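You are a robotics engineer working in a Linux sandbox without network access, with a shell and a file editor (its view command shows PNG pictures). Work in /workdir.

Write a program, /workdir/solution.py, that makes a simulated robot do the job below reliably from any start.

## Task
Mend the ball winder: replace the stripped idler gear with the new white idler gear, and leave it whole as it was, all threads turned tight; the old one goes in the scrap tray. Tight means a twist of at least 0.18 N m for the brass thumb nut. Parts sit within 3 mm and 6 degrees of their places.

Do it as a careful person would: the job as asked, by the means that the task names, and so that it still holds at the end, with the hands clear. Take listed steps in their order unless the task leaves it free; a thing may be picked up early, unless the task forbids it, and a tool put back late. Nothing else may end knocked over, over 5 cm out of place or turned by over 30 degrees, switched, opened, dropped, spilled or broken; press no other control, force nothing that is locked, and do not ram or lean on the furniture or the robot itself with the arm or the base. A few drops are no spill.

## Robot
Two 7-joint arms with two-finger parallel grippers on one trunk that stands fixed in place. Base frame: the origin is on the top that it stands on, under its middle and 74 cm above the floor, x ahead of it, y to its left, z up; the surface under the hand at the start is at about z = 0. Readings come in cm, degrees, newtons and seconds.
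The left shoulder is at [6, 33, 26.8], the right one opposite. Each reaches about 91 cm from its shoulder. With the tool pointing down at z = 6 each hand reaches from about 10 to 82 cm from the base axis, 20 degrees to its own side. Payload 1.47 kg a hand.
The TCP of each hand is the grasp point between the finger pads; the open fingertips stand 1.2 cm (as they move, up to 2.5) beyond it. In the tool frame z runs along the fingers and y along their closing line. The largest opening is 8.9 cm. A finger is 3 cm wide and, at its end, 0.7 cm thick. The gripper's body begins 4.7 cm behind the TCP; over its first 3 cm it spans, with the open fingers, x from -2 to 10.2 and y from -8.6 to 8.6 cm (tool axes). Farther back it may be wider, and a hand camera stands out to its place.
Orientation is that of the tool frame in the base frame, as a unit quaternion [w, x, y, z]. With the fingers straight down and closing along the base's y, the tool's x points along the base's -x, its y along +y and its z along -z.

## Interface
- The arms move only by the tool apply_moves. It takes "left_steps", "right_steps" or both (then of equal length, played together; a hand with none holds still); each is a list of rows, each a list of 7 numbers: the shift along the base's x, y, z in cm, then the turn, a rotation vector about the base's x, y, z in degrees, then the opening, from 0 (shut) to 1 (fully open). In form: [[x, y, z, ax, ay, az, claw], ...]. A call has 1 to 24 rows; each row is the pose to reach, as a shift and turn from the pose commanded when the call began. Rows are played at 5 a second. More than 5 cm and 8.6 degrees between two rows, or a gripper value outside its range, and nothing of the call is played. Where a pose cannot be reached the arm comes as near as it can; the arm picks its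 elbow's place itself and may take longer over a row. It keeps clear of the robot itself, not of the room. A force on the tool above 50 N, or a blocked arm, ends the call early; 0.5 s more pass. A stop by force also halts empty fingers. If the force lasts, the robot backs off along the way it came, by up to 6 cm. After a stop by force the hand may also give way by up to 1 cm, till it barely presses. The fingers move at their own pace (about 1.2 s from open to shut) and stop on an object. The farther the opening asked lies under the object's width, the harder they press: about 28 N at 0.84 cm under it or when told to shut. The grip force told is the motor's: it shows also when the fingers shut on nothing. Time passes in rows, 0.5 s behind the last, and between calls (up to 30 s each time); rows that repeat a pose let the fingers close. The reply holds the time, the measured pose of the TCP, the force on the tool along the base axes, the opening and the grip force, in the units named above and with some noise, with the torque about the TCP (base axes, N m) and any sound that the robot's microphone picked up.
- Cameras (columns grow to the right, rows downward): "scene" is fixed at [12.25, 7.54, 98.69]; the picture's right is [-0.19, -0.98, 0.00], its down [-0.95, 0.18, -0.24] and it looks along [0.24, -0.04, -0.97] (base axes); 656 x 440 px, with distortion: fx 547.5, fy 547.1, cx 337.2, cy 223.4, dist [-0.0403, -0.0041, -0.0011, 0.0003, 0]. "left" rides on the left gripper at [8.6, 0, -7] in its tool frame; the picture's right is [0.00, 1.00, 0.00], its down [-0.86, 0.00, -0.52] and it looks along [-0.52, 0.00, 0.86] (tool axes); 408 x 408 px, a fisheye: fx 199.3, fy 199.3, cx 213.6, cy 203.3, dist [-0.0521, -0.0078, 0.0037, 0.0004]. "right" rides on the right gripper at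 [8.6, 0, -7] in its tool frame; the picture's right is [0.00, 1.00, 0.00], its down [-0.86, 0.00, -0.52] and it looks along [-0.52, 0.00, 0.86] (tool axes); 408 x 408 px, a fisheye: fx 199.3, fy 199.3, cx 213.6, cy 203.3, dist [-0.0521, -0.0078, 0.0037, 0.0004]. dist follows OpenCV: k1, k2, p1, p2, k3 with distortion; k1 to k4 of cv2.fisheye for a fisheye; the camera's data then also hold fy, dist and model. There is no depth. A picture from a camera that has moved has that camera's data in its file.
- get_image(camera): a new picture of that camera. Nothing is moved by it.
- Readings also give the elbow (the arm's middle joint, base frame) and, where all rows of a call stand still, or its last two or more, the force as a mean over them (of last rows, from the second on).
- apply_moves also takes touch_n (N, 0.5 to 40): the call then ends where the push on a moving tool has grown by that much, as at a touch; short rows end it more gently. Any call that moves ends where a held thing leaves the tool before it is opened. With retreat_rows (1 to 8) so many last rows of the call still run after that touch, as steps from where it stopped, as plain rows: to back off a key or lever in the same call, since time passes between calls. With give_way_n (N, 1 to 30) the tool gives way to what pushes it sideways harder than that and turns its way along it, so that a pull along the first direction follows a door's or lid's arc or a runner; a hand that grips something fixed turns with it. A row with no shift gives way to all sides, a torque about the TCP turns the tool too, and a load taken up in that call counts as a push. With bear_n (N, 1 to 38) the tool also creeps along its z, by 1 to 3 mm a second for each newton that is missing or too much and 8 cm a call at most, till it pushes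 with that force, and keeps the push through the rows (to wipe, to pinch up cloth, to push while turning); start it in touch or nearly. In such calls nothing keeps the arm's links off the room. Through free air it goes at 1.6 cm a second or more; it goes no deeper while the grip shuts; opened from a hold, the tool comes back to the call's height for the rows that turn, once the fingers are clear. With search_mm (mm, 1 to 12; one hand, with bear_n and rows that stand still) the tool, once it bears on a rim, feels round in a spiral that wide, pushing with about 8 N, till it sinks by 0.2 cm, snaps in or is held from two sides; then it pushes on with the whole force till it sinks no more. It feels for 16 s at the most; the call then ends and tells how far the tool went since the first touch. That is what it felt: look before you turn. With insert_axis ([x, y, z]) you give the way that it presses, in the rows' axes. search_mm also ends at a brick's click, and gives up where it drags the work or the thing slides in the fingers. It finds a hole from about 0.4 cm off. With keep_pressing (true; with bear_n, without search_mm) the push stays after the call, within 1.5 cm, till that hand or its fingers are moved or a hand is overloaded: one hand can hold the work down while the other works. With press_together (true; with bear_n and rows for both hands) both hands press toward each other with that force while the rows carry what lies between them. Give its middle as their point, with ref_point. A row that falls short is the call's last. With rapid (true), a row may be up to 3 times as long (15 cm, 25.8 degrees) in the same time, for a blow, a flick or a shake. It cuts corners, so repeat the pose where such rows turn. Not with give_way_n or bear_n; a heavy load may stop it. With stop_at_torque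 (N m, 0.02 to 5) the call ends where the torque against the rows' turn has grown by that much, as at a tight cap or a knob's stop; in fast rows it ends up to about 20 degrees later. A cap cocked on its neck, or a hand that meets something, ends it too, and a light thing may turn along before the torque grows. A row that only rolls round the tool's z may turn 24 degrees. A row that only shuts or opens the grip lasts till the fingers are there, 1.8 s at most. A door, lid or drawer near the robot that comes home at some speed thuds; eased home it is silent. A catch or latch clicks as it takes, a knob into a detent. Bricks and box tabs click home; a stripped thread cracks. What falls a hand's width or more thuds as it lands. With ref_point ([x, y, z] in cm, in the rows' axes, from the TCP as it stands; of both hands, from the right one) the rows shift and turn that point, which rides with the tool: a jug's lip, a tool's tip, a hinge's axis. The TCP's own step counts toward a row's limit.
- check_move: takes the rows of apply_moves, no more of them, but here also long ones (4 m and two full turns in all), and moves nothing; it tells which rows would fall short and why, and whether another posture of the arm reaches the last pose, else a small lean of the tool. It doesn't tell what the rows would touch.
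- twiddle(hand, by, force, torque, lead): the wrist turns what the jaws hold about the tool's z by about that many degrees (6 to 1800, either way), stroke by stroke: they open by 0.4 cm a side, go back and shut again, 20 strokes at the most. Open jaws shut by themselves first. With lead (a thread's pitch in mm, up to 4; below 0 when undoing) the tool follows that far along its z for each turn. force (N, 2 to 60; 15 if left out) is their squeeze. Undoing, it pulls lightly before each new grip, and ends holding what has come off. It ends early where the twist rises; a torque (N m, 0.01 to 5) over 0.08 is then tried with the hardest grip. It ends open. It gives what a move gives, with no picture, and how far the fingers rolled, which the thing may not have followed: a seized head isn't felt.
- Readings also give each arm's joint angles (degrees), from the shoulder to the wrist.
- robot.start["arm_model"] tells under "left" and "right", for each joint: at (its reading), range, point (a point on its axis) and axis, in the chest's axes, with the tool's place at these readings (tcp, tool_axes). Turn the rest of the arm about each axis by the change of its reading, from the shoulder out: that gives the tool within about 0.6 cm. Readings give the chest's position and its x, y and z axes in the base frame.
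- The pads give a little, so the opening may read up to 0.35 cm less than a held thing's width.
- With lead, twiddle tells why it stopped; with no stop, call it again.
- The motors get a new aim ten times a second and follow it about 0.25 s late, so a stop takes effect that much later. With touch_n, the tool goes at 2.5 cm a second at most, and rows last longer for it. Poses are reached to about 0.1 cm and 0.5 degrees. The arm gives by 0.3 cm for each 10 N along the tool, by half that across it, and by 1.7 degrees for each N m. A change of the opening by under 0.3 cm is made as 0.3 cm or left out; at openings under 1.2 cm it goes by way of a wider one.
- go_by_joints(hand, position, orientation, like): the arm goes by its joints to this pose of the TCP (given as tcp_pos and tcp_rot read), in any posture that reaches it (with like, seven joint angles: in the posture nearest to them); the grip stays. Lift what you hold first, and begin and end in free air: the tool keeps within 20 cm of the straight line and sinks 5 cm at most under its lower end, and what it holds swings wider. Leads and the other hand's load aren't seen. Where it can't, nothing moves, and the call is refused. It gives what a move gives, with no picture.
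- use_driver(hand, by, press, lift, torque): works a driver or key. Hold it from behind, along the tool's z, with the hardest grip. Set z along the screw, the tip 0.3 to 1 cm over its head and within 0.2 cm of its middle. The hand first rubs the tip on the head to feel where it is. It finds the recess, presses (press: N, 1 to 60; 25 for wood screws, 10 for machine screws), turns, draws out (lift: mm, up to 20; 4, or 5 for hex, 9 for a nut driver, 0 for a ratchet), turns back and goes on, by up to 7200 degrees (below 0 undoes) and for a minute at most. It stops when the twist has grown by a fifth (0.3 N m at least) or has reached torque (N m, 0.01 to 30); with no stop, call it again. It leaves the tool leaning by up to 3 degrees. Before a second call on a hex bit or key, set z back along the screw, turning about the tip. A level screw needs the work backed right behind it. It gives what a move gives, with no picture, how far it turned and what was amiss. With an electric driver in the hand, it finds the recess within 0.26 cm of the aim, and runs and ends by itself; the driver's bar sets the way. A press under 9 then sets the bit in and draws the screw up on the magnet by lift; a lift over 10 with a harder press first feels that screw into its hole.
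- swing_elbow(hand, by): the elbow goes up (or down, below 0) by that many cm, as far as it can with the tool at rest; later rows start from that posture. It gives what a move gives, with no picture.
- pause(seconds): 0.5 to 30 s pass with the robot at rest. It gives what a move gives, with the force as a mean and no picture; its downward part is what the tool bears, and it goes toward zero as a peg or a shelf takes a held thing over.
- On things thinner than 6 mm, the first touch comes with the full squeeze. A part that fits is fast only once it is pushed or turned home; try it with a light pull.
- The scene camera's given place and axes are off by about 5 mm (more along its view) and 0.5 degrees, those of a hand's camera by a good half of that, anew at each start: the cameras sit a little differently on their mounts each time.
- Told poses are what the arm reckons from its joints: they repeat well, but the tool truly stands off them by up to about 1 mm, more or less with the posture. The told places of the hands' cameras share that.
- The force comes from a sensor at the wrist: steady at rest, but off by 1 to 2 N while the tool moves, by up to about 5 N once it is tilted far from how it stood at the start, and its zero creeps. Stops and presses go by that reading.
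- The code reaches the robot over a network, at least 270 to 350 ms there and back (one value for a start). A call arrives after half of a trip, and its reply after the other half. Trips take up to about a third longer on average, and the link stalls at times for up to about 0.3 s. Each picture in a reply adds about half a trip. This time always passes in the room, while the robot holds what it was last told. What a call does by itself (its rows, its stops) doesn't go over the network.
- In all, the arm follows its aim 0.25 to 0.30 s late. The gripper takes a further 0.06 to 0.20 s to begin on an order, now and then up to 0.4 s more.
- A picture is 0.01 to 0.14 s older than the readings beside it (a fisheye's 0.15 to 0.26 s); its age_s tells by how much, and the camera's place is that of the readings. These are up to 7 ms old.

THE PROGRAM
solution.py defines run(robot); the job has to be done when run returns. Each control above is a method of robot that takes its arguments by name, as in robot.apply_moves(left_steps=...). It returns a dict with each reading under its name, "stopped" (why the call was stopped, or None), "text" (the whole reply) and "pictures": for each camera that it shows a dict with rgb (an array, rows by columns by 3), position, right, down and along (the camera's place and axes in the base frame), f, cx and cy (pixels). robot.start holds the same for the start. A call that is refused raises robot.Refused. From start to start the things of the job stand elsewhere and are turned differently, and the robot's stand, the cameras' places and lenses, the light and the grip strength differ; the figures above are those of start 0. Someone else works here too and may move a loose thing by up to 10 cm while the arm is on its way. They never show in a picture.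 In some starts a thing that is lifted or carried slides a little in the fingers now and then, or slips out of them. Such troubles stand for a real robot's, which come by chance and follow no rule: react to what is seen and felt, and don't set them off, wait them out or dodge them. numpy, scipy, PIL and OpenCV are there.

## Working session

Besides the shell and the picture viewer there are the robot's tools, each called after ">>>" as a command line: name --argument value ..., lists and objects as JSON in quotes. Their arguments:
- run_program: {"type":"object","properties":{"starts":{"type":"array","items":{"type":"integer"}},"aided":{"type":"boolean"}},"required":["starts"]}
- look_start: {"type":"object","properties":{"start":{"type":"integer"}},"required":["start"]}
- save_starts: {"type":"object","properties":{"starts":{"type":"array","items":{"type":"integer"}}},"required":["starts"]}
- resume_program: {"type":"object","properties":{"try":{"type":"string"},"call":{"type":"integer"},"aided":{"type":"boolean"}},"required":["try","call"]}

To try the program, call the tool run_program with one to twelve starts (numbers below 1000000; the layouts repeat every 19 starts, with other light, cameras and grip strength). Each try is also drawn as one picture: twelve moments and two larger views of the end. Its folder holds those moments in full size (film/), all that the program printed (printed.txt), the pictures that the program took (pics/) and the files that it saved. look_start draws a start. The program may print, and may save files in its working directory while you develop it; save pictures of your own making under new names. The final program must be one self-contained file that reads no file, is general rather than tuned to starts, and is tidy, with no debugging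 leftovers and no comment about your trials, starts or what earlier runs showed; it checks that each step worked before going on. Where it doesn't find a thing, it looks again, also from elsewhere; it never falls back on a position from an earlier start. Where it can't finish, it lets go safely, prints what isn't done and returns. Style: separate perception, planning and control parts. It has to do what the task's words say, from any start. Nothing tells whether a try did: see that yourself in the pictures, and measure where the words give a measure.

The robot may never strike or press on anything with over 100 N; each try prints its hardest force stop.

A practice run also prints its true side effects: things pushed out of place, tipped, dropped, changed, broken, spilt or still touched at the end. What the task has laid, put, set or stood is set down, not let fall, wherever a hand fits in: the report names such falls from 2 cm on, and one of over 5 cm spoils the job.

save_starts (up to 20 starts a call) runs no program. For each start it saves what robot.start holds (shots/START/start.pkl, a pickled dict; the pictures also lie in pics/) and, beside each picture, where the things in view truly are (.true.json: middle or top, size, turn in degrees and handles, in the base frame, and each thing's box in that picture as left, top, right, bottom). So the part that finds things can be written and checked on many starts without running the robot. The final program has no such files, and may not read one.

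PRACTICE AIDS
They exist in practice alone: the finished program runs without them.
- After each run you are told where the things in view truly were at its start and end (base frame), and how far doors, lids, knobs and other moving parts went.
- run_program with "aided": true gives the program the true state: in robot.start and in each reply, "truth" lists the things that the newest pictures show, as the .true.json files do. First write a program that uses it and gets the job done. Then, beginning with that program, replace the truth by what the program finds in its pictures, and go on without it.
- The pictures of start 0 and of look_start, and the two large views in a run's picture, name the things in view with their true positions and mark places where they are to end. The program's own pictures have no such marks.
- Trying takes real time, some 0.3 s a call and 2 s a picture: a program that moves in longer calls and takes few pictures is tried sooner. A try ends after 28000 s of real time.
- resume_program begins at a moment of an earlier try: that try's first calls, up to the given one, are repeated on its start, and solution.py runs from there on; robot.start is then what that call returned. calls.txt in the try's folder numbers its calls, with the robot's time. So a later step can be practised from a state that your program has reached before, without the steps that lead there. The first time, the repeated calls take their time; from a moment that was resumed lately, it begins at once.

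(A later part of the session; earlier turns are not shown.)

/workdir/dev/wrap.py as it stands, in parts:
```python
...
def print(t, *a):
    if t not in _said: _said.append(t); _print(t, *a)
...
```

>>> run_program --starts '[112,113,114,115,116,117,118,119,120,121,122,123]'

```text
start 112: the program ran to its end; ended at 911 s after 463 calls; force stops 0; side effects: none; picture: runs/046_start112/film.png
truly, at the start (base frame, cm): drive gear middle [35.5, 16.2, 4.2], turned -90.0 degrees; cone pinion middle [35.5, 7.8, 4.2], turned -90.0 degrees; white idler gear middle [43.7, -8.6, 2.0], turned -96.0 degrees; gear cover middle [35.5, 12.0, 4.6], turned -90.0 degrees; brass thumb nut middle [35.5, 22.2, 6.2], turned -90.0 degrees; brass thumb nut middle [35.5, 1.8, 6.2], turned -90.0 degrees; winder crank middle [34.1, 16.2, 8.1], turned -90.0 degrees; winding cone middle [35.5, 7.8, 10.1], turned -90.0 degrees; stripped idler gear middle [35.5, 11.0, 3.7], turned -90.0 degrees; scrap tray top [44.5, -18.0, 1.3], turned -90.0 degrees; ball winder base middle [35.5, 12.0, 4.0], turned -90.0 degrees; scrap tray middle [44.5, -18.0, 1.9], turned -90.0 degrees; brown project board middle [38.5, 12.0, 0.5], turned -90.0 degrees; winder leaflet middle [67.5, 12.0, 13.3], turned -90.0 degrees
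truly, at the end (base frame, cm): drive gear middle [35.3, 16.2, 4.2], turned -90.0 degrees; cone pinion middle [35.3, 7.9, 4.2], turned -90.0 degrees; white idler gear middle [35.3, 11.0, 3.7], turned -92.0 degrees; gear cover middle [35.3, 12.1, 4.6], turned -90.0 degrees; brass thumb nut middle [35.2, 22.2, 6.2], turned 93.0 degrees; brass thumb nut middle [35.4, 1.9, 6.2], turned 79.0 degrees; winder crank middle [33.9, 16.3, 8.1], turned -90.0 degrees; winding cone middle [35.3, 7.9, 10.1], turned -91.0 degrees; stripped idler gear middle [44.5, -17.6, 2.4], turned -91.0 degrees; scrap tray top [44.5, -18.0, 1.3], turned -90.0 degrees; yellow jumper middle [36.2, 73.6, 2.8], its own corners (two of the hem, then the upper outer ends) [[45.9, 72.3, 1.0], [27.7, 64.6, 0.8], [31.6, 72.0, 0.8], [35.7, 79.0, 0.9]], the middle of its top edge [37.7, 66.8, 0.6], 20% lying open; canvas basket middle [36.0, 73.4, 3.5], turned -90.0 degrees
The winder is mended.

start 113: the program ran to its end; ended at 973 s after 478 calls; force stops 0; side effects: none; picture: runs/046_start113/film.png
truly, at the start (base frame, cm): drive gear middle [30.5, 11.2, 4.2], turned -90.0 degrees; cone pinion middle [30.5, 2.8, 4.2], turned -90.0 degrees; white idler gear middle [39.3, 0.6, 2.0], turned 171.0 degrees; gear cover middle [30.5, 7.0, 4.6], turned -90.0 degrees; brass thumb nut middle [30.5, 17.2, 6.2], turned -90.0 degrees; brass thumb nut middle [30.5, -3.2, 6.2], turned -90.0 degrees; winder crank middle [29.1, 11.2, 8.1], turned -90.0 degrees; winding cone middle [30.5, 2.8, 10.1], turned -90.0 degrees; stripped idler gear middle [30.5, 6.0, 3.7], turned -90.0 degrees; scrap tray top [29.9, -19.4, 1.3], turned 165.0 degrees; ball winder base middle [30.5, 7.0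, 4.0], turned -90.0 degrees; scrap tray middle [29.9, -19.4, 1.9], turned 165.0 degrees; brown project board middle [33.5, 7.0, 0.5], turned -90.0 degrees; winder leaflet middle [62.8, 8.1, 13.3], turned -90.0 degrees
truly, at the end (base frame, cm): drive gear middle [30.6, 11.3, 4.2], turned -90.0 degrees; cone pinion middle [30.6, 2.9, 4.2], turned -90.0 degrees; white idler gear middle [30.6, 6.1, 3.7], turned 82.0 degrees; gear cover middle [30.6, 7.1, 4.6], turned -90.0 degrees; brass thumb nut middle [30.5, 17.3, 6.2], turned 78.0 degrees; brass thumb nut middle [30.7, -3.1, 6.2], turned 72.0 degrees; winder crank middle [29.2, 11.3, 8.1], turned -90.0 degrees; winding cone middle [30.6, 2.9, 10.1], turned -90.0 degrees; stripped idler gear middle [30.0, -19.1, 2.4], turned -90.0 degrees; scrap tray top [29.9, -19.4, 1.3], turned 165.0 degrees; yellow jumper middle [31.2, 68.6, 2.8], its own corners (two of the hem, then the upper outer ends) [[40.9, 67.3, 1.0], [22.7, 59.6, 0.8], [26.6, 67.0, 0.8], [30.7, 74.0, 0.9]], the middle of its top edge [32.7, 61.8, 0.6], 20% lying open; canvas basket middle [31.0, 68.4, 3.5], turned -90.0 degrees
The winder is mended.

start 114: the program ran to its end; ended at 1128 s after 564 calls; force stops 0; side effects: none; picture: runs/046_start114/film.png
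truly, at the start (base frame, cm): drive gear middle [35.5, 16.2, 4.2], turned -90.0 degrees; white idler gear middle [39.5, -5.3, 2.0], turned -89.0 degrees; gear cover middle [35.5, 12.0, 4.6], turned -90.0 degrees; brass thumb nut middle [35.5, 22.2, 6.2], turned -90.0 degrees; brass thumb nut middle [35.5, 1.8, 6.2], turned -90.0 degrees; winder crank middle [34.1, 16.2, 8.1], turned -90.0 degrees; winding cone middle [35.5, 7.8, 10.1], turned -90.0 degrees; stripped idler gear middle [35.5, 11.0, 3.7], turned -90.0 degrees; scrap tray top [44.5, -18.0, 1.3], turned -90.0 degrees; scrap tray middle [44.5, -18.0, 1.9], turned -90.0 degrees; ball winder base middle [35.5, 12.0, 4.0], turned -90.0 degrees; brown project board middle [38.5, 12.0, 0.5], turned -90.0 degrees; winder leaflet middle [67.5, 12.0, 13.3], turned -90.0 degrees
truly, at the end (base frame, cm): drive gear middle [35.4, 16.3, 4.2], turned -90.0 degrees; cone pinion middle [35.4, 7.9, 4.2], turned -90.0 degrees; white idler gear middle [35.4, 11.1, 3.7], turned -89.0 degrees; gear cover middle [35.4, 12.1, 4.6], turned -90.0 degrees; brass thumb nut middle [35.4, 22.3, 6.2], turned -56.0 degrees; brass thumb nut middle [35.5, 1.9, 6.2], turned 78.0 degrees; winder crank middle [34.0, 16.3, 8.1], turned -90.0 degrees; winding cone middle [35.4, 7.9, 10.1], turned -84.0 degrees; stripped idler gear middle [44.5, -18.0, 2.4], turned -90.0 degrees; scrap tray top [44.5, -18.0, 1.3], turned -90.0 degrees; yellow jumper middle [36.2, 73.6, 2.8], its own corners (two of the hem, then the upper outer ends) [[45.8, 72.3, 1.0], [27.7, 64.6, 0.8], [31.6, 72.0, 0.8], [35.7, 79.1, 0.9]], the middle of its top edge [37.6, 66.8, 0.6], 20% lying open; canvas basket middle [36.0, 73.4, 3.5], turned -90.0 degrees
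While taking off the nut by the crank: the nut by the crank slipped out of the fingers
While fitting the cone: the cone is not where it stood
The winder is mended.

start 115: the program ran to its end; ended at 1123 s after 548 calls; force stops 0; side effects: none; picture: runs/046_start115/film.png
truly, at the start (base frame, cm): drive gear middle [35.5, -23.8, 4.2], turned -90.0 degrees; cone pinion middle [35.5, -32.2, 4.2], turned -90.0 degrees; white idler gear middle [39.5, -48.2, 2.0], turned 156.0 degrees; gear cover middle [35.5, -28.0, 4.6], turned -90.0 degrees; brass thumb nut middle [35.5, -17.8, 6.2], turned -90.0 degrees; brass thumb nut middle [35.5, -38.2, 6.2], turned -90.0 degrees; winder crank middle [34.1, -23.8, 8.1], turned -90.0 degrees; winding cone middle [35.5, -32.2, 10.1], turned -90.0 degrees; stripped idler gear middle [35.5, -29.0, 3.7], turned -90.0 degrees; scrap tray top [44.5, -58.0, 1.3], turned -90.0 degrees; scrap tray middle [44.5, -58.0, 1.9], turned -90.0 degrees; ball winder base middle [35.5, -28.0, 4.0], turned -90.0 degrees; brown project board middle [38.5, -28.0, 0.5], turned -90.0 degrees; winder leaflet middle [67.5, -28.0, 13.3], turned -90.0 degrees
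truly, at the end (base frame, cm): drive gear middle [35.5, -23.8, 4.2], turned -90.0 degrees; cone pinion middle [35.5, -32.2, 4.2], turned -90.0 degrees; white idler gear middle [35.4, -29.0, 3.7], turned 156.0 degrees; gear cover middle [35.5, -28.0, 4.6], turned -90.0 degrees; brass thumb nut middle [35.5, -17.8, 6.2], turned 86.0 degrees; brass thumb nut middle [35.5, -38.2, 6.2], turned 98.0 degrees; winder crank middle [34.1, -23.8, 8.1], turned -87.0 degrees; winding cone middle [35.5, -32.2, 10.1], turned -34.0 degrees; stripped idler gear middle [44.5, -58.2, 2.4], turned -90.0 degrees; scrap tray top [44.5, -58.0, 1.3], turned -90.0 degrees; scrap tray middle [44.5, -58.0, 1.9], turned -90.0 degrees; yellow jumper middle [36.2, 33.6, 2.8], its own corners (two of the hem, then the upper outer ends) [[45.9, 32.3, 1.0], [27.7, 24.6, 0.8], [31.6, 32.0, 0.8], [35.7, 39.1, 0.9]], the middle of its top edge [37.7, 26.8, 0.6], 20% lying open; canvas basket middle [36.0, 33.4, 3.5], turned -90.0 degrees; ball winder base middle [35.5, -28.0, 4.0], turned -90.0 degrees; brown project board middle [38.5, -28.0, 0.5], turned -90.0 degrees
While fitting the cone: the cone is not where it stood
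The winder is mended.

start 116: the program ran to its end; ended at 916 s after 463 calls; force stops 0; side effects: none; picture: runs/046_start116/film.png
truly, at the start (base frame, cm): drive gear middle [35.5, 16.2, 4.2], turned -90.0 degrees; cone pinion middle [35.5, 7.8, 4.2], turned -90.0 degrees; white idler gear middle [36.9, -9.0, 2.0], turned 178.0 degrees; gear cover middle [35.5, 12.0, 4.6], turned -90.0 degrees; brass thumb nut middle [35.5, 22.2, 6.2], turned -90.0 degrees; brass thumb nut middle [35.5, 1.8, 6.2], turned -90.0 degrees; winder crank middle [34.1, 16.2, 8.1], turned -90.0 degrees; winding cone middle [35.5, 7.8, 10.1], turned -90.0 degrees; stripped idler gear middle [35.5, 11.0, 3.7], turned -90.0 degrees; scrap tray top [44.5, -18.0, 1.3], turned -90.0 degrees; scrap tray middle [44.5, -18.0, 1.9], turned -90.0 degrees; ball winder base middle [35.5, 12.0, 4.0], turned -90.0 degrees; brown project board middle [38.5, 12.0, 0.5], turned -90.0 degrees; winder leaflet middle [67.5, 12.0, 13.3], turned -90.0 degrees
truly, at the end (base frame, cm): drive gear middle [35.5, 16.2, 4.2], turned -90.0 degrees; cone pinion middle [35.5, 7.8, 4.2], turned -90.0 degrees; white idler gear middle [35.4, 11.0, 3.7], turned 178.0 degrees; gear cover middle [35.4, 12.0, 4.6], turned -90.0 degrees; brass thumb nut middle [35.4, 22.2, 6.2], turned 84.0 degrees; brass thumb nut middle [35.5, 1.8, 6.2], turned 93.0 degrees; winder crank middle [34.1, 16.2, 8.1], turned -90.0 degrees; winding cone middle [35.5, 7.8, 10.1], turned -90.0 degrees; stripped idler gear middle [44.4, -18.0, 2.4], turned -90.0 degrees; scrap tray top [44.5, -18.0, 1.3], turned -90.0 degrees; yellow jumper middle [36.2, 73.6, 2.8], its own corners (two of the hem, then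 the upper outer ends) [[45.8, 72.3, 1.0], [27.7, 64.6, 0.8], [31.6, 72.0, 0.8], [35.7, 79.1, 0.9]], the middle of its top edge [37.6, 66.8, 0.6], 20% lying open; canvas basket middle [36.0, 73.4, 3.5], turned -90.0 degrees
The winder is mended.

start 117: the program ran to its end; ended at 924 s after 459 calls; force stops 0; side effects: none; picture: runs/046_start117/film.png
truly, at the start (base frame, cm): drive gear middle [35.5, -18.8, 4.2], turned -90.0 degrees; cone pinion middle [35.5, -27.2, 4.2], turned -90.0 degrees; white idler gear middle [45.3, -29.1, 2.0], turned 121.0 degrees; gear cover middle [35.5, -23.0, 4.6], turned -90.0 degrees; brass thumb nut middle [35.5, -12.8, 6.2], turned -90.0 degrees; brass thumb nut middle [35.5, -33.2, 6.2], turned -90.0 degrees; winder crank middle [34.1, -18.8, 8.1], turned -90.0 degrees; winding cone middle [35.5, -27.2, 10.1], turned -90.0 degrees; stripped idler gear middle [35.5, -24.0, 3.7], turned -90.0 degrees; scrap tray top [40.8, -46.0, 1.3], turned 176.0 degrees; scrap tray middle [40.8, -46.0, 1.9], turned 176.0 degrees; ball winder base middle [35.5, -23.0, 4.0], turned -90.0 degrees; brown project board middle [38.5, -23.0, 0.5], turned -90.0 degrees; winder leaflet middle [68.4, -25.4, 13.3], turned -90.0 degrees
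truly, at the end (base frame, cm): drive gear middle [35.3, -18.7, 4.2], turned -90.0 degrees; cone pinion middle [35.3, -27.1, 4.2], turned -90.0 degrees; white idler gear middle [35.3, -23.9, 3.7], turned 121.0 degrees; gear cover middle [35.3, -22.9, 4.6], turned -90.0 degrees; brass thumb nut middle [35.3, -12.7, 6.2], turned 89.0 degrees; brass thumb nut middle [35.3, -33.1, 6.2], turned 90.0 degrees; winder crank middle [33.9, -18.7, 8.1], turned -88.0 degrees; winding cone middle [35.3, -27.1, 10.1], turned -90.0 degrees; stripped idler gear middle [40.9, -46.0, 2.4], turned -90.0 degrees; scrap tray top [40.8, -46.0, 1.3], turned 176.0 degrees; scrap tray middle [40.8, -46.0, 1.9], turned 176.0 degrees; yellow jumper middle [36.2, 38.6, 2.8], its own corners (two of the hem, then the upper outer ends) [[45.9, 37.3, 1.0], [27.7, 29.6, 0.8], [31.6, 37.0, 0.8], [35.7, 44.0, 0.9]], the middle of its top edge [37.7, 31.8, 0.6], 20% lying open; canvas basket middle [36.0, 38.4, 3.5], turned -90.0 degrees; ball winder base middle [35.3, -22.9, 4.0], turned -90.0 degrees
The winder is mended.

start 118: the program ran to its end; ended at 1040 s after 511 calls; force stops 0; side effects: none; picture: runs/046_start118/film.png
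truly, at the start (base frame, cm): drive gear middle [35.5, -23.8, 4.2], turned -90.0 degrees; cone pinion middle [35.5, -32.2, 4.2], turned -90.0 degrees; white idler gear middle [42.4, -43.6, 2.0], turned -24.0 degrees; gear cover middle [35.5, -28.0, 4.6], turned -90.0 degrees; brass thumb nut middle [35.5, -17.8, 6.2], turned -90.0 degrees; brass thumb nut middle [35.5, -38.2, 6.2], turned -90.0 degrees; winder crank middle [34.1, -23.8, 8.1], turned -90.0 degrees; winding cone middle [35.5, -32.2, 10.1], turned -90.0 degrees; stripped idler gear middle [35.5, -29.0, 3.7], turned -90.0 degrees; scrap tray top [44.5, -58.0, 1.3], turned -90.0 degrees; ball winder base middle [35.5, -28.0, 4.0], turned -90.0 degrees; brown project board middle [38.5, -28.0, 0.5], turned -90.0 degrees; scrap tray middle [44.5, -58.0, 1.9], turned -90.0 degrees; winder leaflet middle [67.5, -28.0, 13.3], turned -90.0 degrees
truly, at the end (base frame, cm): drive gear middle [35.4, -23.9, 4.2], turned -90.0 degrees; cone pinion middle [35.4, -32.3, 4.2], turned -90.0 degrees; white idler gear middle [35.4, -29.1, 3.7], turned -27.0 degrees; gear cover middle [35.4, -28.1, 4.6], turned -91.0 degrees; brass thumb nut middle [35.5, -17.9, 6.2], turned 106.0 degrees; brass thumb nut middle [35.4, -38.3, 6.2], turned 67.0 degrees; winder crank middle [34.0, -23.9, 8.1], turned -90.0 degrees; winding cone middle [35.4, -32.3, 10.1], turned -90.0 degrees; stripped idler gear middle [44.5, -58.2, 2.4], turned -90.0 degrees; scrap tray top [44.5, -58.0, 1.3], turned -90.0 degrees; scrap tray middle [44.5, -58.0, 1.9], turned -90.0 degrees; yellow jumper middle [36.2, 33.6, 2.8], its own corners (two of the hem, then the upper outer ends) [[45.9, 32.3, 1.0], [27.7, 24.6, 0.8], [31.6, 32.0, 0.8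], [35.7, 39.0, 0.9]], the middle of its top edge [37.7, 26.8, 0.6], 20% lying open; canvas basket middle [36.0, 33.4, 3.5], turned -90.0 degrees; ball winder base middle [35.4, -28.1, 4.0], turned -90.0 degrees; brown project board middle [38.5, -28.1, 0.5], turned -90.0 degrees
While taking off the nut by the crank: the nut by the crank slipped out of the fingers
While taking off the nut by the crank: the nut by the crank slipped out of the fingers
The winder is mended.

start 119: the program ran to its end; ended at 925 s after 463 calls; force stops 0; side effects: none; picture: runs/046_start119/film.png
truly, at the start (base frame, cm): drive gear middle [35.5, 16.2, 4.2], turned -90.0 degrees; white idler gear middle [45.3, 9.0, 2.0], turned -95.0 degrees; gear cover middle [35.5, 12.0, 4.6], turned -90.0 degrees; brass thumb nut middle [35.5, 22.2, 6.2], turned -90.0 degrees; brass thumb nut middle [35.5, 1.8, 6.2], turned -90.0 degrees; winder crank middle [34.1, 16.2, 8.1], turned -90.0 degrees; winding cone middle [35.5, 7.8, 10.1], turned -90.0 degrees; stripped idler gear middle [35.5, 11.0, 3.7], turned -90.0 degrees; scrap tray top [44.5, -18.0, 1.3], turned -90.0 degrees; winder leaflet middle [68.0, 7.1, 13.3], turned -90.0 degrees; scrap tray middle [44.5, -18.0, 1.9], turned -90.0 degrees; ball winder base middle [35.5, 12.0, 4.0], turned -90.0 degrees; brown project board middle [38.5, 12.0, 0.5], turned -90.0 degrees
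truly, at the end (base frame, cm): drive gear middle [35.4, 16.2, 4.2], turned -90.0 degrees; cone pinion middle [35.5, 7.8, 4.2], turned -90.0 degrees; white idler gear middle [35.4, 11.0, 3.7], turned -95.0 degrees; gear cover middle [35.5, 11.9, 4.6], turned -90.0 degrees; brass thumb nut middle [35.4, 22.2, 6.2], turned 57.0 degrees; brass thumb nut middle [35.5, 1.8, 6.2], turned 74.0 degrees; winder crank middle [34.1, 16.1, 8.1], turned -88.0 degrees; winding cone middle [35.5, 7.8, 10.1], turned -91.0 degrees; stripped idler gear middle [44.5, -17.6, 2.4], turned -90.0 degrees; scrap tray top [44.5, -18.0, 1.3], turned -90.0 degrees; yellow jumper middle [36.2, 73.6, 2.8], its own corners (two of the hem, then the upper outer ends) [[45.8, 72.3, 1.0], [27.7, 64.6, 0.8], [31.6, 72.0, 0.8], [35.7, 79.1, 0.9]], the middle of its top edge [37.6, 66.8, 0.6], 20% lying open; canvas basket middle [36.0, 73.4, 3.5], turned -90.0 degrees
The winder is mended.

start 120: the program ran to its end; ended at 961 s after 464 calls; force stops 0; side effects: none; picture: runs/046_start120/film.png
truly, at the start (base frame, cm): drive gear middle [35.5, 16.2, 4.2], turned -90.0 degrees; cone pinion middle [35.5, 7.8, 4.2], turned -90.0 degrees; white idler gear middle [39.5, -8.0, 2.0], turned 179.0 degrees; gear cover middle [35.5, 12.0, 4.6], turned -90.0 degrees; brass thumb nut middle [35.5, 22.2, 6.2], turned -90.0 degrees; brass thumb nut middle [35.5, 1.8, 6.2], turned -90.0 degrees; winder crank middle [34.1, 16.2, 8.1], turned -90.0 degrees; winding cone middle [35.5, 7.8, 10.1], turned -90.0 degrees; stripped idler gear middle [35.5, 11.0, 3.7], turned -90.0 degrees; scrap tray top [44.5, -18.0, 1.3], turned -90.0 degrees; scrap tray middle [44.5, -18.0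, 1.9], turned -90.0 degrees; ball winder base middle [35.5, 12.0, 4.0], turned -90.0 degrees; brown project board middle [38.5, 12.0, 0.5], turned -90.0 degrees; winder leaflet middle [67.9, 8.6, 13.3], turned -90.0 degrees
truly, at the end (base frame, cm): drive gear middle [35.4, 16.2, 4.2], turned -90.0 degrees; cone pinion middle [35.4, 7.9, 4.2], turned -90.0 degrees; white idler gear middle [35.4, 11.1, 3.7], turned 176.0 degrees; gear cover middle [35.5, 12.1, 4.6], turned -90.0 degrees; brass thumb nut middle [35.3, 22.3, 6.2], turned 72.0 degrees; brass thumb nut middle [35.5, 1.9, 6.2], turned 84.0 degrees; winder crank middle [34.0, 16.2, 8.1], turned -89.0 degrees; winding cone middle [35.4, 7.9, 10.1], turned -91.0 degrees; stripped idler gear middle [44.5, -18.0, 2.4], turned -90.0 degrees; scrap tray top [44.5, -18.0, 1.3], turned -90.0 degrees; yellow jumper middle [36.2, 73.6, 2.8], its own corners (two of the hem, then the upper outer ends) [[45.9, 72.3, 1.0], [27.7, 64.6, 0.8], [31.6, 72.0, 0.8], [35.7, 79.0, 0.9]], the middle of its top edge [37.7, 66.8, 0.6], 20% lying open; canvas basket middle [36.0, 73.4, 3.5], turned -90.0 degrees
The winder is mended.

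start 121: the program ran to its end; ended at 950 s after 465 calls; force stops 0; side effects: none; picture: runs/046_start121/film.png
truly, at the start (base frame, cm): drive gear middle [35.5, 16.2, 4.2], turned -90.0 degrees; cone pinion middle [35.5, 7.8, 4.2], turned -90.0 degrees; white idler gear middle [44.2, 8.1, 2.0], turned 53.0 degrees; gear cover middle [35.5, 12.0, 4.6], turned -90.0 degrees; brass thumb nut middle [35.5, 22.2, 6.2], turned -90.0 degrees; brass thumb nut middle [35.5, 1.8, 6.2], turned -90.0 degrees; winder crank middle [34.1, 16.2, 8.1], turned -90.0 degrees; winding cone middle [35.5, 7.8, 10.1], turned -90.0 degrees; stripped idler gear middle [35.5, 11.0, 3.7], turned -90.0 degrees; scrap tray top [44.5, -18.0, 1.3], turned -90.0 degrees; ball winder base middle [35.5, 12.0, 4.0], turned -90.0 degrees; brown project board middle [38.5, 12.0, 0.5], turned -90.0 degrees; scrap tray middle [44.5, -18.0, 1.9], turned -90.0 degrees; winder leaflet middle [67.5, 12.0, 13.3], turned -90.0 degrees
truly, at the end (base frame, cm): drive gear middle [35.4, 16.2, 4.2], turned -90.0 degrees; cone pinion middle [35.4, 7.8, 4.2], turned -90.0 degrees; white idler gear middle [35.4, 11.0, 3.7], turned 113.0 degrees; gear cover middle [35.4, 12.0, 4.6], turned -90.0 degrees; brass thumb nut middle [35.4, 22.1, 6.2], turned 79.0 degrees; brass thumb nut middle [35.4, 1.7, 6.2], turned 79.0 degrees; winder crank middle [34.0, 16.1, 8.1], turned -90.0 degrees; winding cone middle [35.4, 7.7, 10.1], turned -90.0 degrees; stripped idler gear middle [44.5, -18.0, 2.4], turned -89.0 degrees; scrap tray top [44.5, -18.0, 1.3], turned -90.0 degrees; yellow jumper middle [36.2, 73.6, 2.8], its own corners (two of the hem, then the upper outer ends)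 [[45.8, 72.3, 1.0], [27.7, 64.6, 0.8], [31.6, 72.0, 0.8], [35.7, 79.1, 0.9]], the middle of its top edge [37.6, 66.8, 0.6], 20% lying open; canvas basket middle [36.0, 73.4, 3.5], turned -90.0 degrees
The winder is mended.

start 122: the program ran to its end; ended at 988 s after 471 calls; force stops 0; side effects: none; picture: runs/046_start122/film.png
truly, at the start (base frame, cm): drive gear middle [35.5, 16.2, 4.2], turned -90.0 degrees; cone pinion middle [35.5, 7.8, 4.2], turned -90.0 degrees; white idler gear middle [37.7, -8.0, 2.0], turned 141.0 degrees; gear cover middle [35.5, 12.0, 4.6], turned -90.0 degrees; brass thumb nut middle [35.5, 22.2, 6.2], turned -90.0 degrees; brass thumb nut middle [35.5, 1.8, 6.2], turned -90.0 degrees; winder crank middle [34.1, 16.2, 8.1], turned -90.0 degrees; winding cone middle [35.5, 7.8, 10.1], turned -90.0 degrees; stripped idler gear middle [35.5, 11.0, 3.7], turned -90.0 degrees; scrap tray top [44.5, -18.0, 1.3], turned -90.0 degrees; scrap tray middle [44.5, -18.0, 1.9], turned -90.0 degrees; ball winder base middle [35.5, 12.0, 4.0], turned -90.0 degrees; brown project board middle [38.5, 12.0, 0.5], turned -90.0 degrees; winder leaflet middle [67.5, 12.0, 13.3], turned -90.0 degrees
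truly, at the end (base frame, cm): drive gear middle [35.5, 16.2, 4.2], turned -90.0 degrees; cone pinion middle [35.5, 7.8, 4.2], turned -90.0 degrees; white idler gear middle [35.4, 11.0, 3.7], turned 140.0 degrees; gear cover middle [35.5, 11.9, 4.6], turned -91.0 degrees; brass thumb nut middle [35.5, 22.2, 6.2], turned 100.0 degrees; brass thumb nut middle [35.5, 1.8, 6.2], turned 121.0 degrees; winder crank middle [34.1, 16.1, 8.1], turned -89.0 degrees; winding cone middle [35.5, 7.8, 10.1], turned -89.0 degrees; stripped idler gear middle [44.5, -17.7, 2.4], turned -90.0 degrees; scrap tray top [44.5, -18.0, 1.3], turned -90.0 degrees; yellow jumper middle [36.2, 73.6, 2.8], its own corners (two of the hem, then the upper outer ends) [[45.8, 72.3, 1.0], [27.7, 64.6, 0.8], [31.6, 72.0, 0.8], [35.7, 79.1, 0.9]], the middle of its top edge [37.6, 66.8, 0.6], 20% lying open; canvas basket middle [36.0, 73.4, 3.5], turned -90.0 degrees
The winder is mended.

start 123: the program ran to its end; ended at 903 s after 462 calls; force stops 0; side effects: none; picture: runs/046_start123/film.png
truly, at the start (base frame, cm): drive gear middle [30.5, -28.8, 4.2], turned -90.0 degrees; cone pinion middle [30.5, -37.2, 4.2], turned -90.0 degrees; white idler gear middle [34.7, -49.5, 2.0], turned -71.0 degrees; gear cover middle [30.5, -33.0, 4.6], turned -90.0 degrees; brass thumb nut middle [30.5, -22.8, 6.2], turned -90.0 degrees; brass thumb nut middle [30.5, -43.2, 6.2], turned -90.0 degrees; winder crank middle [29.1, -28.8, 8.1], turned -90.0 degrees; winding cone middle [30.5, -37.2, 10.1], turned -90.0 degrees; stripped idler gear middle [30.5, -34.0, 3.7], turned -90.0 degrees; scrap tray top [32.4, -61.2, 1.3], turned -18.0 degrees; scrap tray middle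 [32.4, -61.2, 1.9], turned -18.0 degrees; ball winder base middle [30.5, -33.0, 4.0], turned -90.0 degrees; brown project board middle [33.5, -33.0, 0.5], turned -90.0 degrees; winder leaflet middle [62.5, -33.0, 13.3], turned -90.0 degrees; yellow jumper middle [31.2, 28.6, 2.8], its own corners (two of the hem, then the upper outer ends) [[40.9, 27.3, 1.0], [22.7, 19.6, 0.8], [26.6, 27.0, 0.8], [30.7, 34.1, 0.9]], the middle of its top edge [32.7, 21.8, 0.6], 20% lying open; canvas basket middle [31.0, 28.4, 3.5], turned -90.0 degrees
truly, at the end (base frame, cm): drive gear middle [30.5, -28.7, 4.2], turned -90.0 degrees; cone pinion middle [30.5, -37.1, 4.2], turned -90.0 degrees; white idler gear middle [30.5, -33.9, 3.7], turned -73.0 degrees; gear cover middle [30.5, -32.9, 4.6], turned -90.0 degrees; brass thumb nut middle [30.5, -22.7, 6.2], turned 79.0 degrees; brass thumb nut middle [30.6, -43.1, 6.2], turned 86.0 degrees; winder crank middle [29.1, -28.8, 8.1], turned -85.0 degrees; winding cone middle [30.6, -37.1, 10.1], turned -90.0 degrees; stripped idler gear middle [32.4, -61.2, 2.4], turned -126.0 degrees; scrap tray top [32.4, -61.2, 1.3], turned -18.0 degrees; scrap tray middle [32.4, -61.2, 1.9], turned -18.0 degrees; ball winder base middle [30.5, -32.9, 4.0], turned -90.0 degrees; brown project board middle [33.5, -32.9, 0.5], turned -90.0 degrees; yellow jumper middle [31.2, 28.6, 2.8], its own corners (two of the hem, then the upper outer ends) [[40.9, 27.3, 1.0], [22.7, 19.6, 0.8], [26.6, 27.0, 0.8], [30.7, 34.1, 0.9]], the middle of its top edge [32.7, 21.8, 0.6], 20% lying open; canvas basket middle [31.0, 28.4, 3.5], turned -90.0 degrees
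The winder is mended.
```

```bash
cd /workdir && cmp solution.py tmp/final_v2.py && echo same && wc -l solution.py && python -c "import ast;ast.parse(open('solution.py').read());print('ok')" && grep -nE "open\(|truth|pickle|imwrite|np\.save" solution.py | head
```

```text
same
2280 solution.py
ok
```

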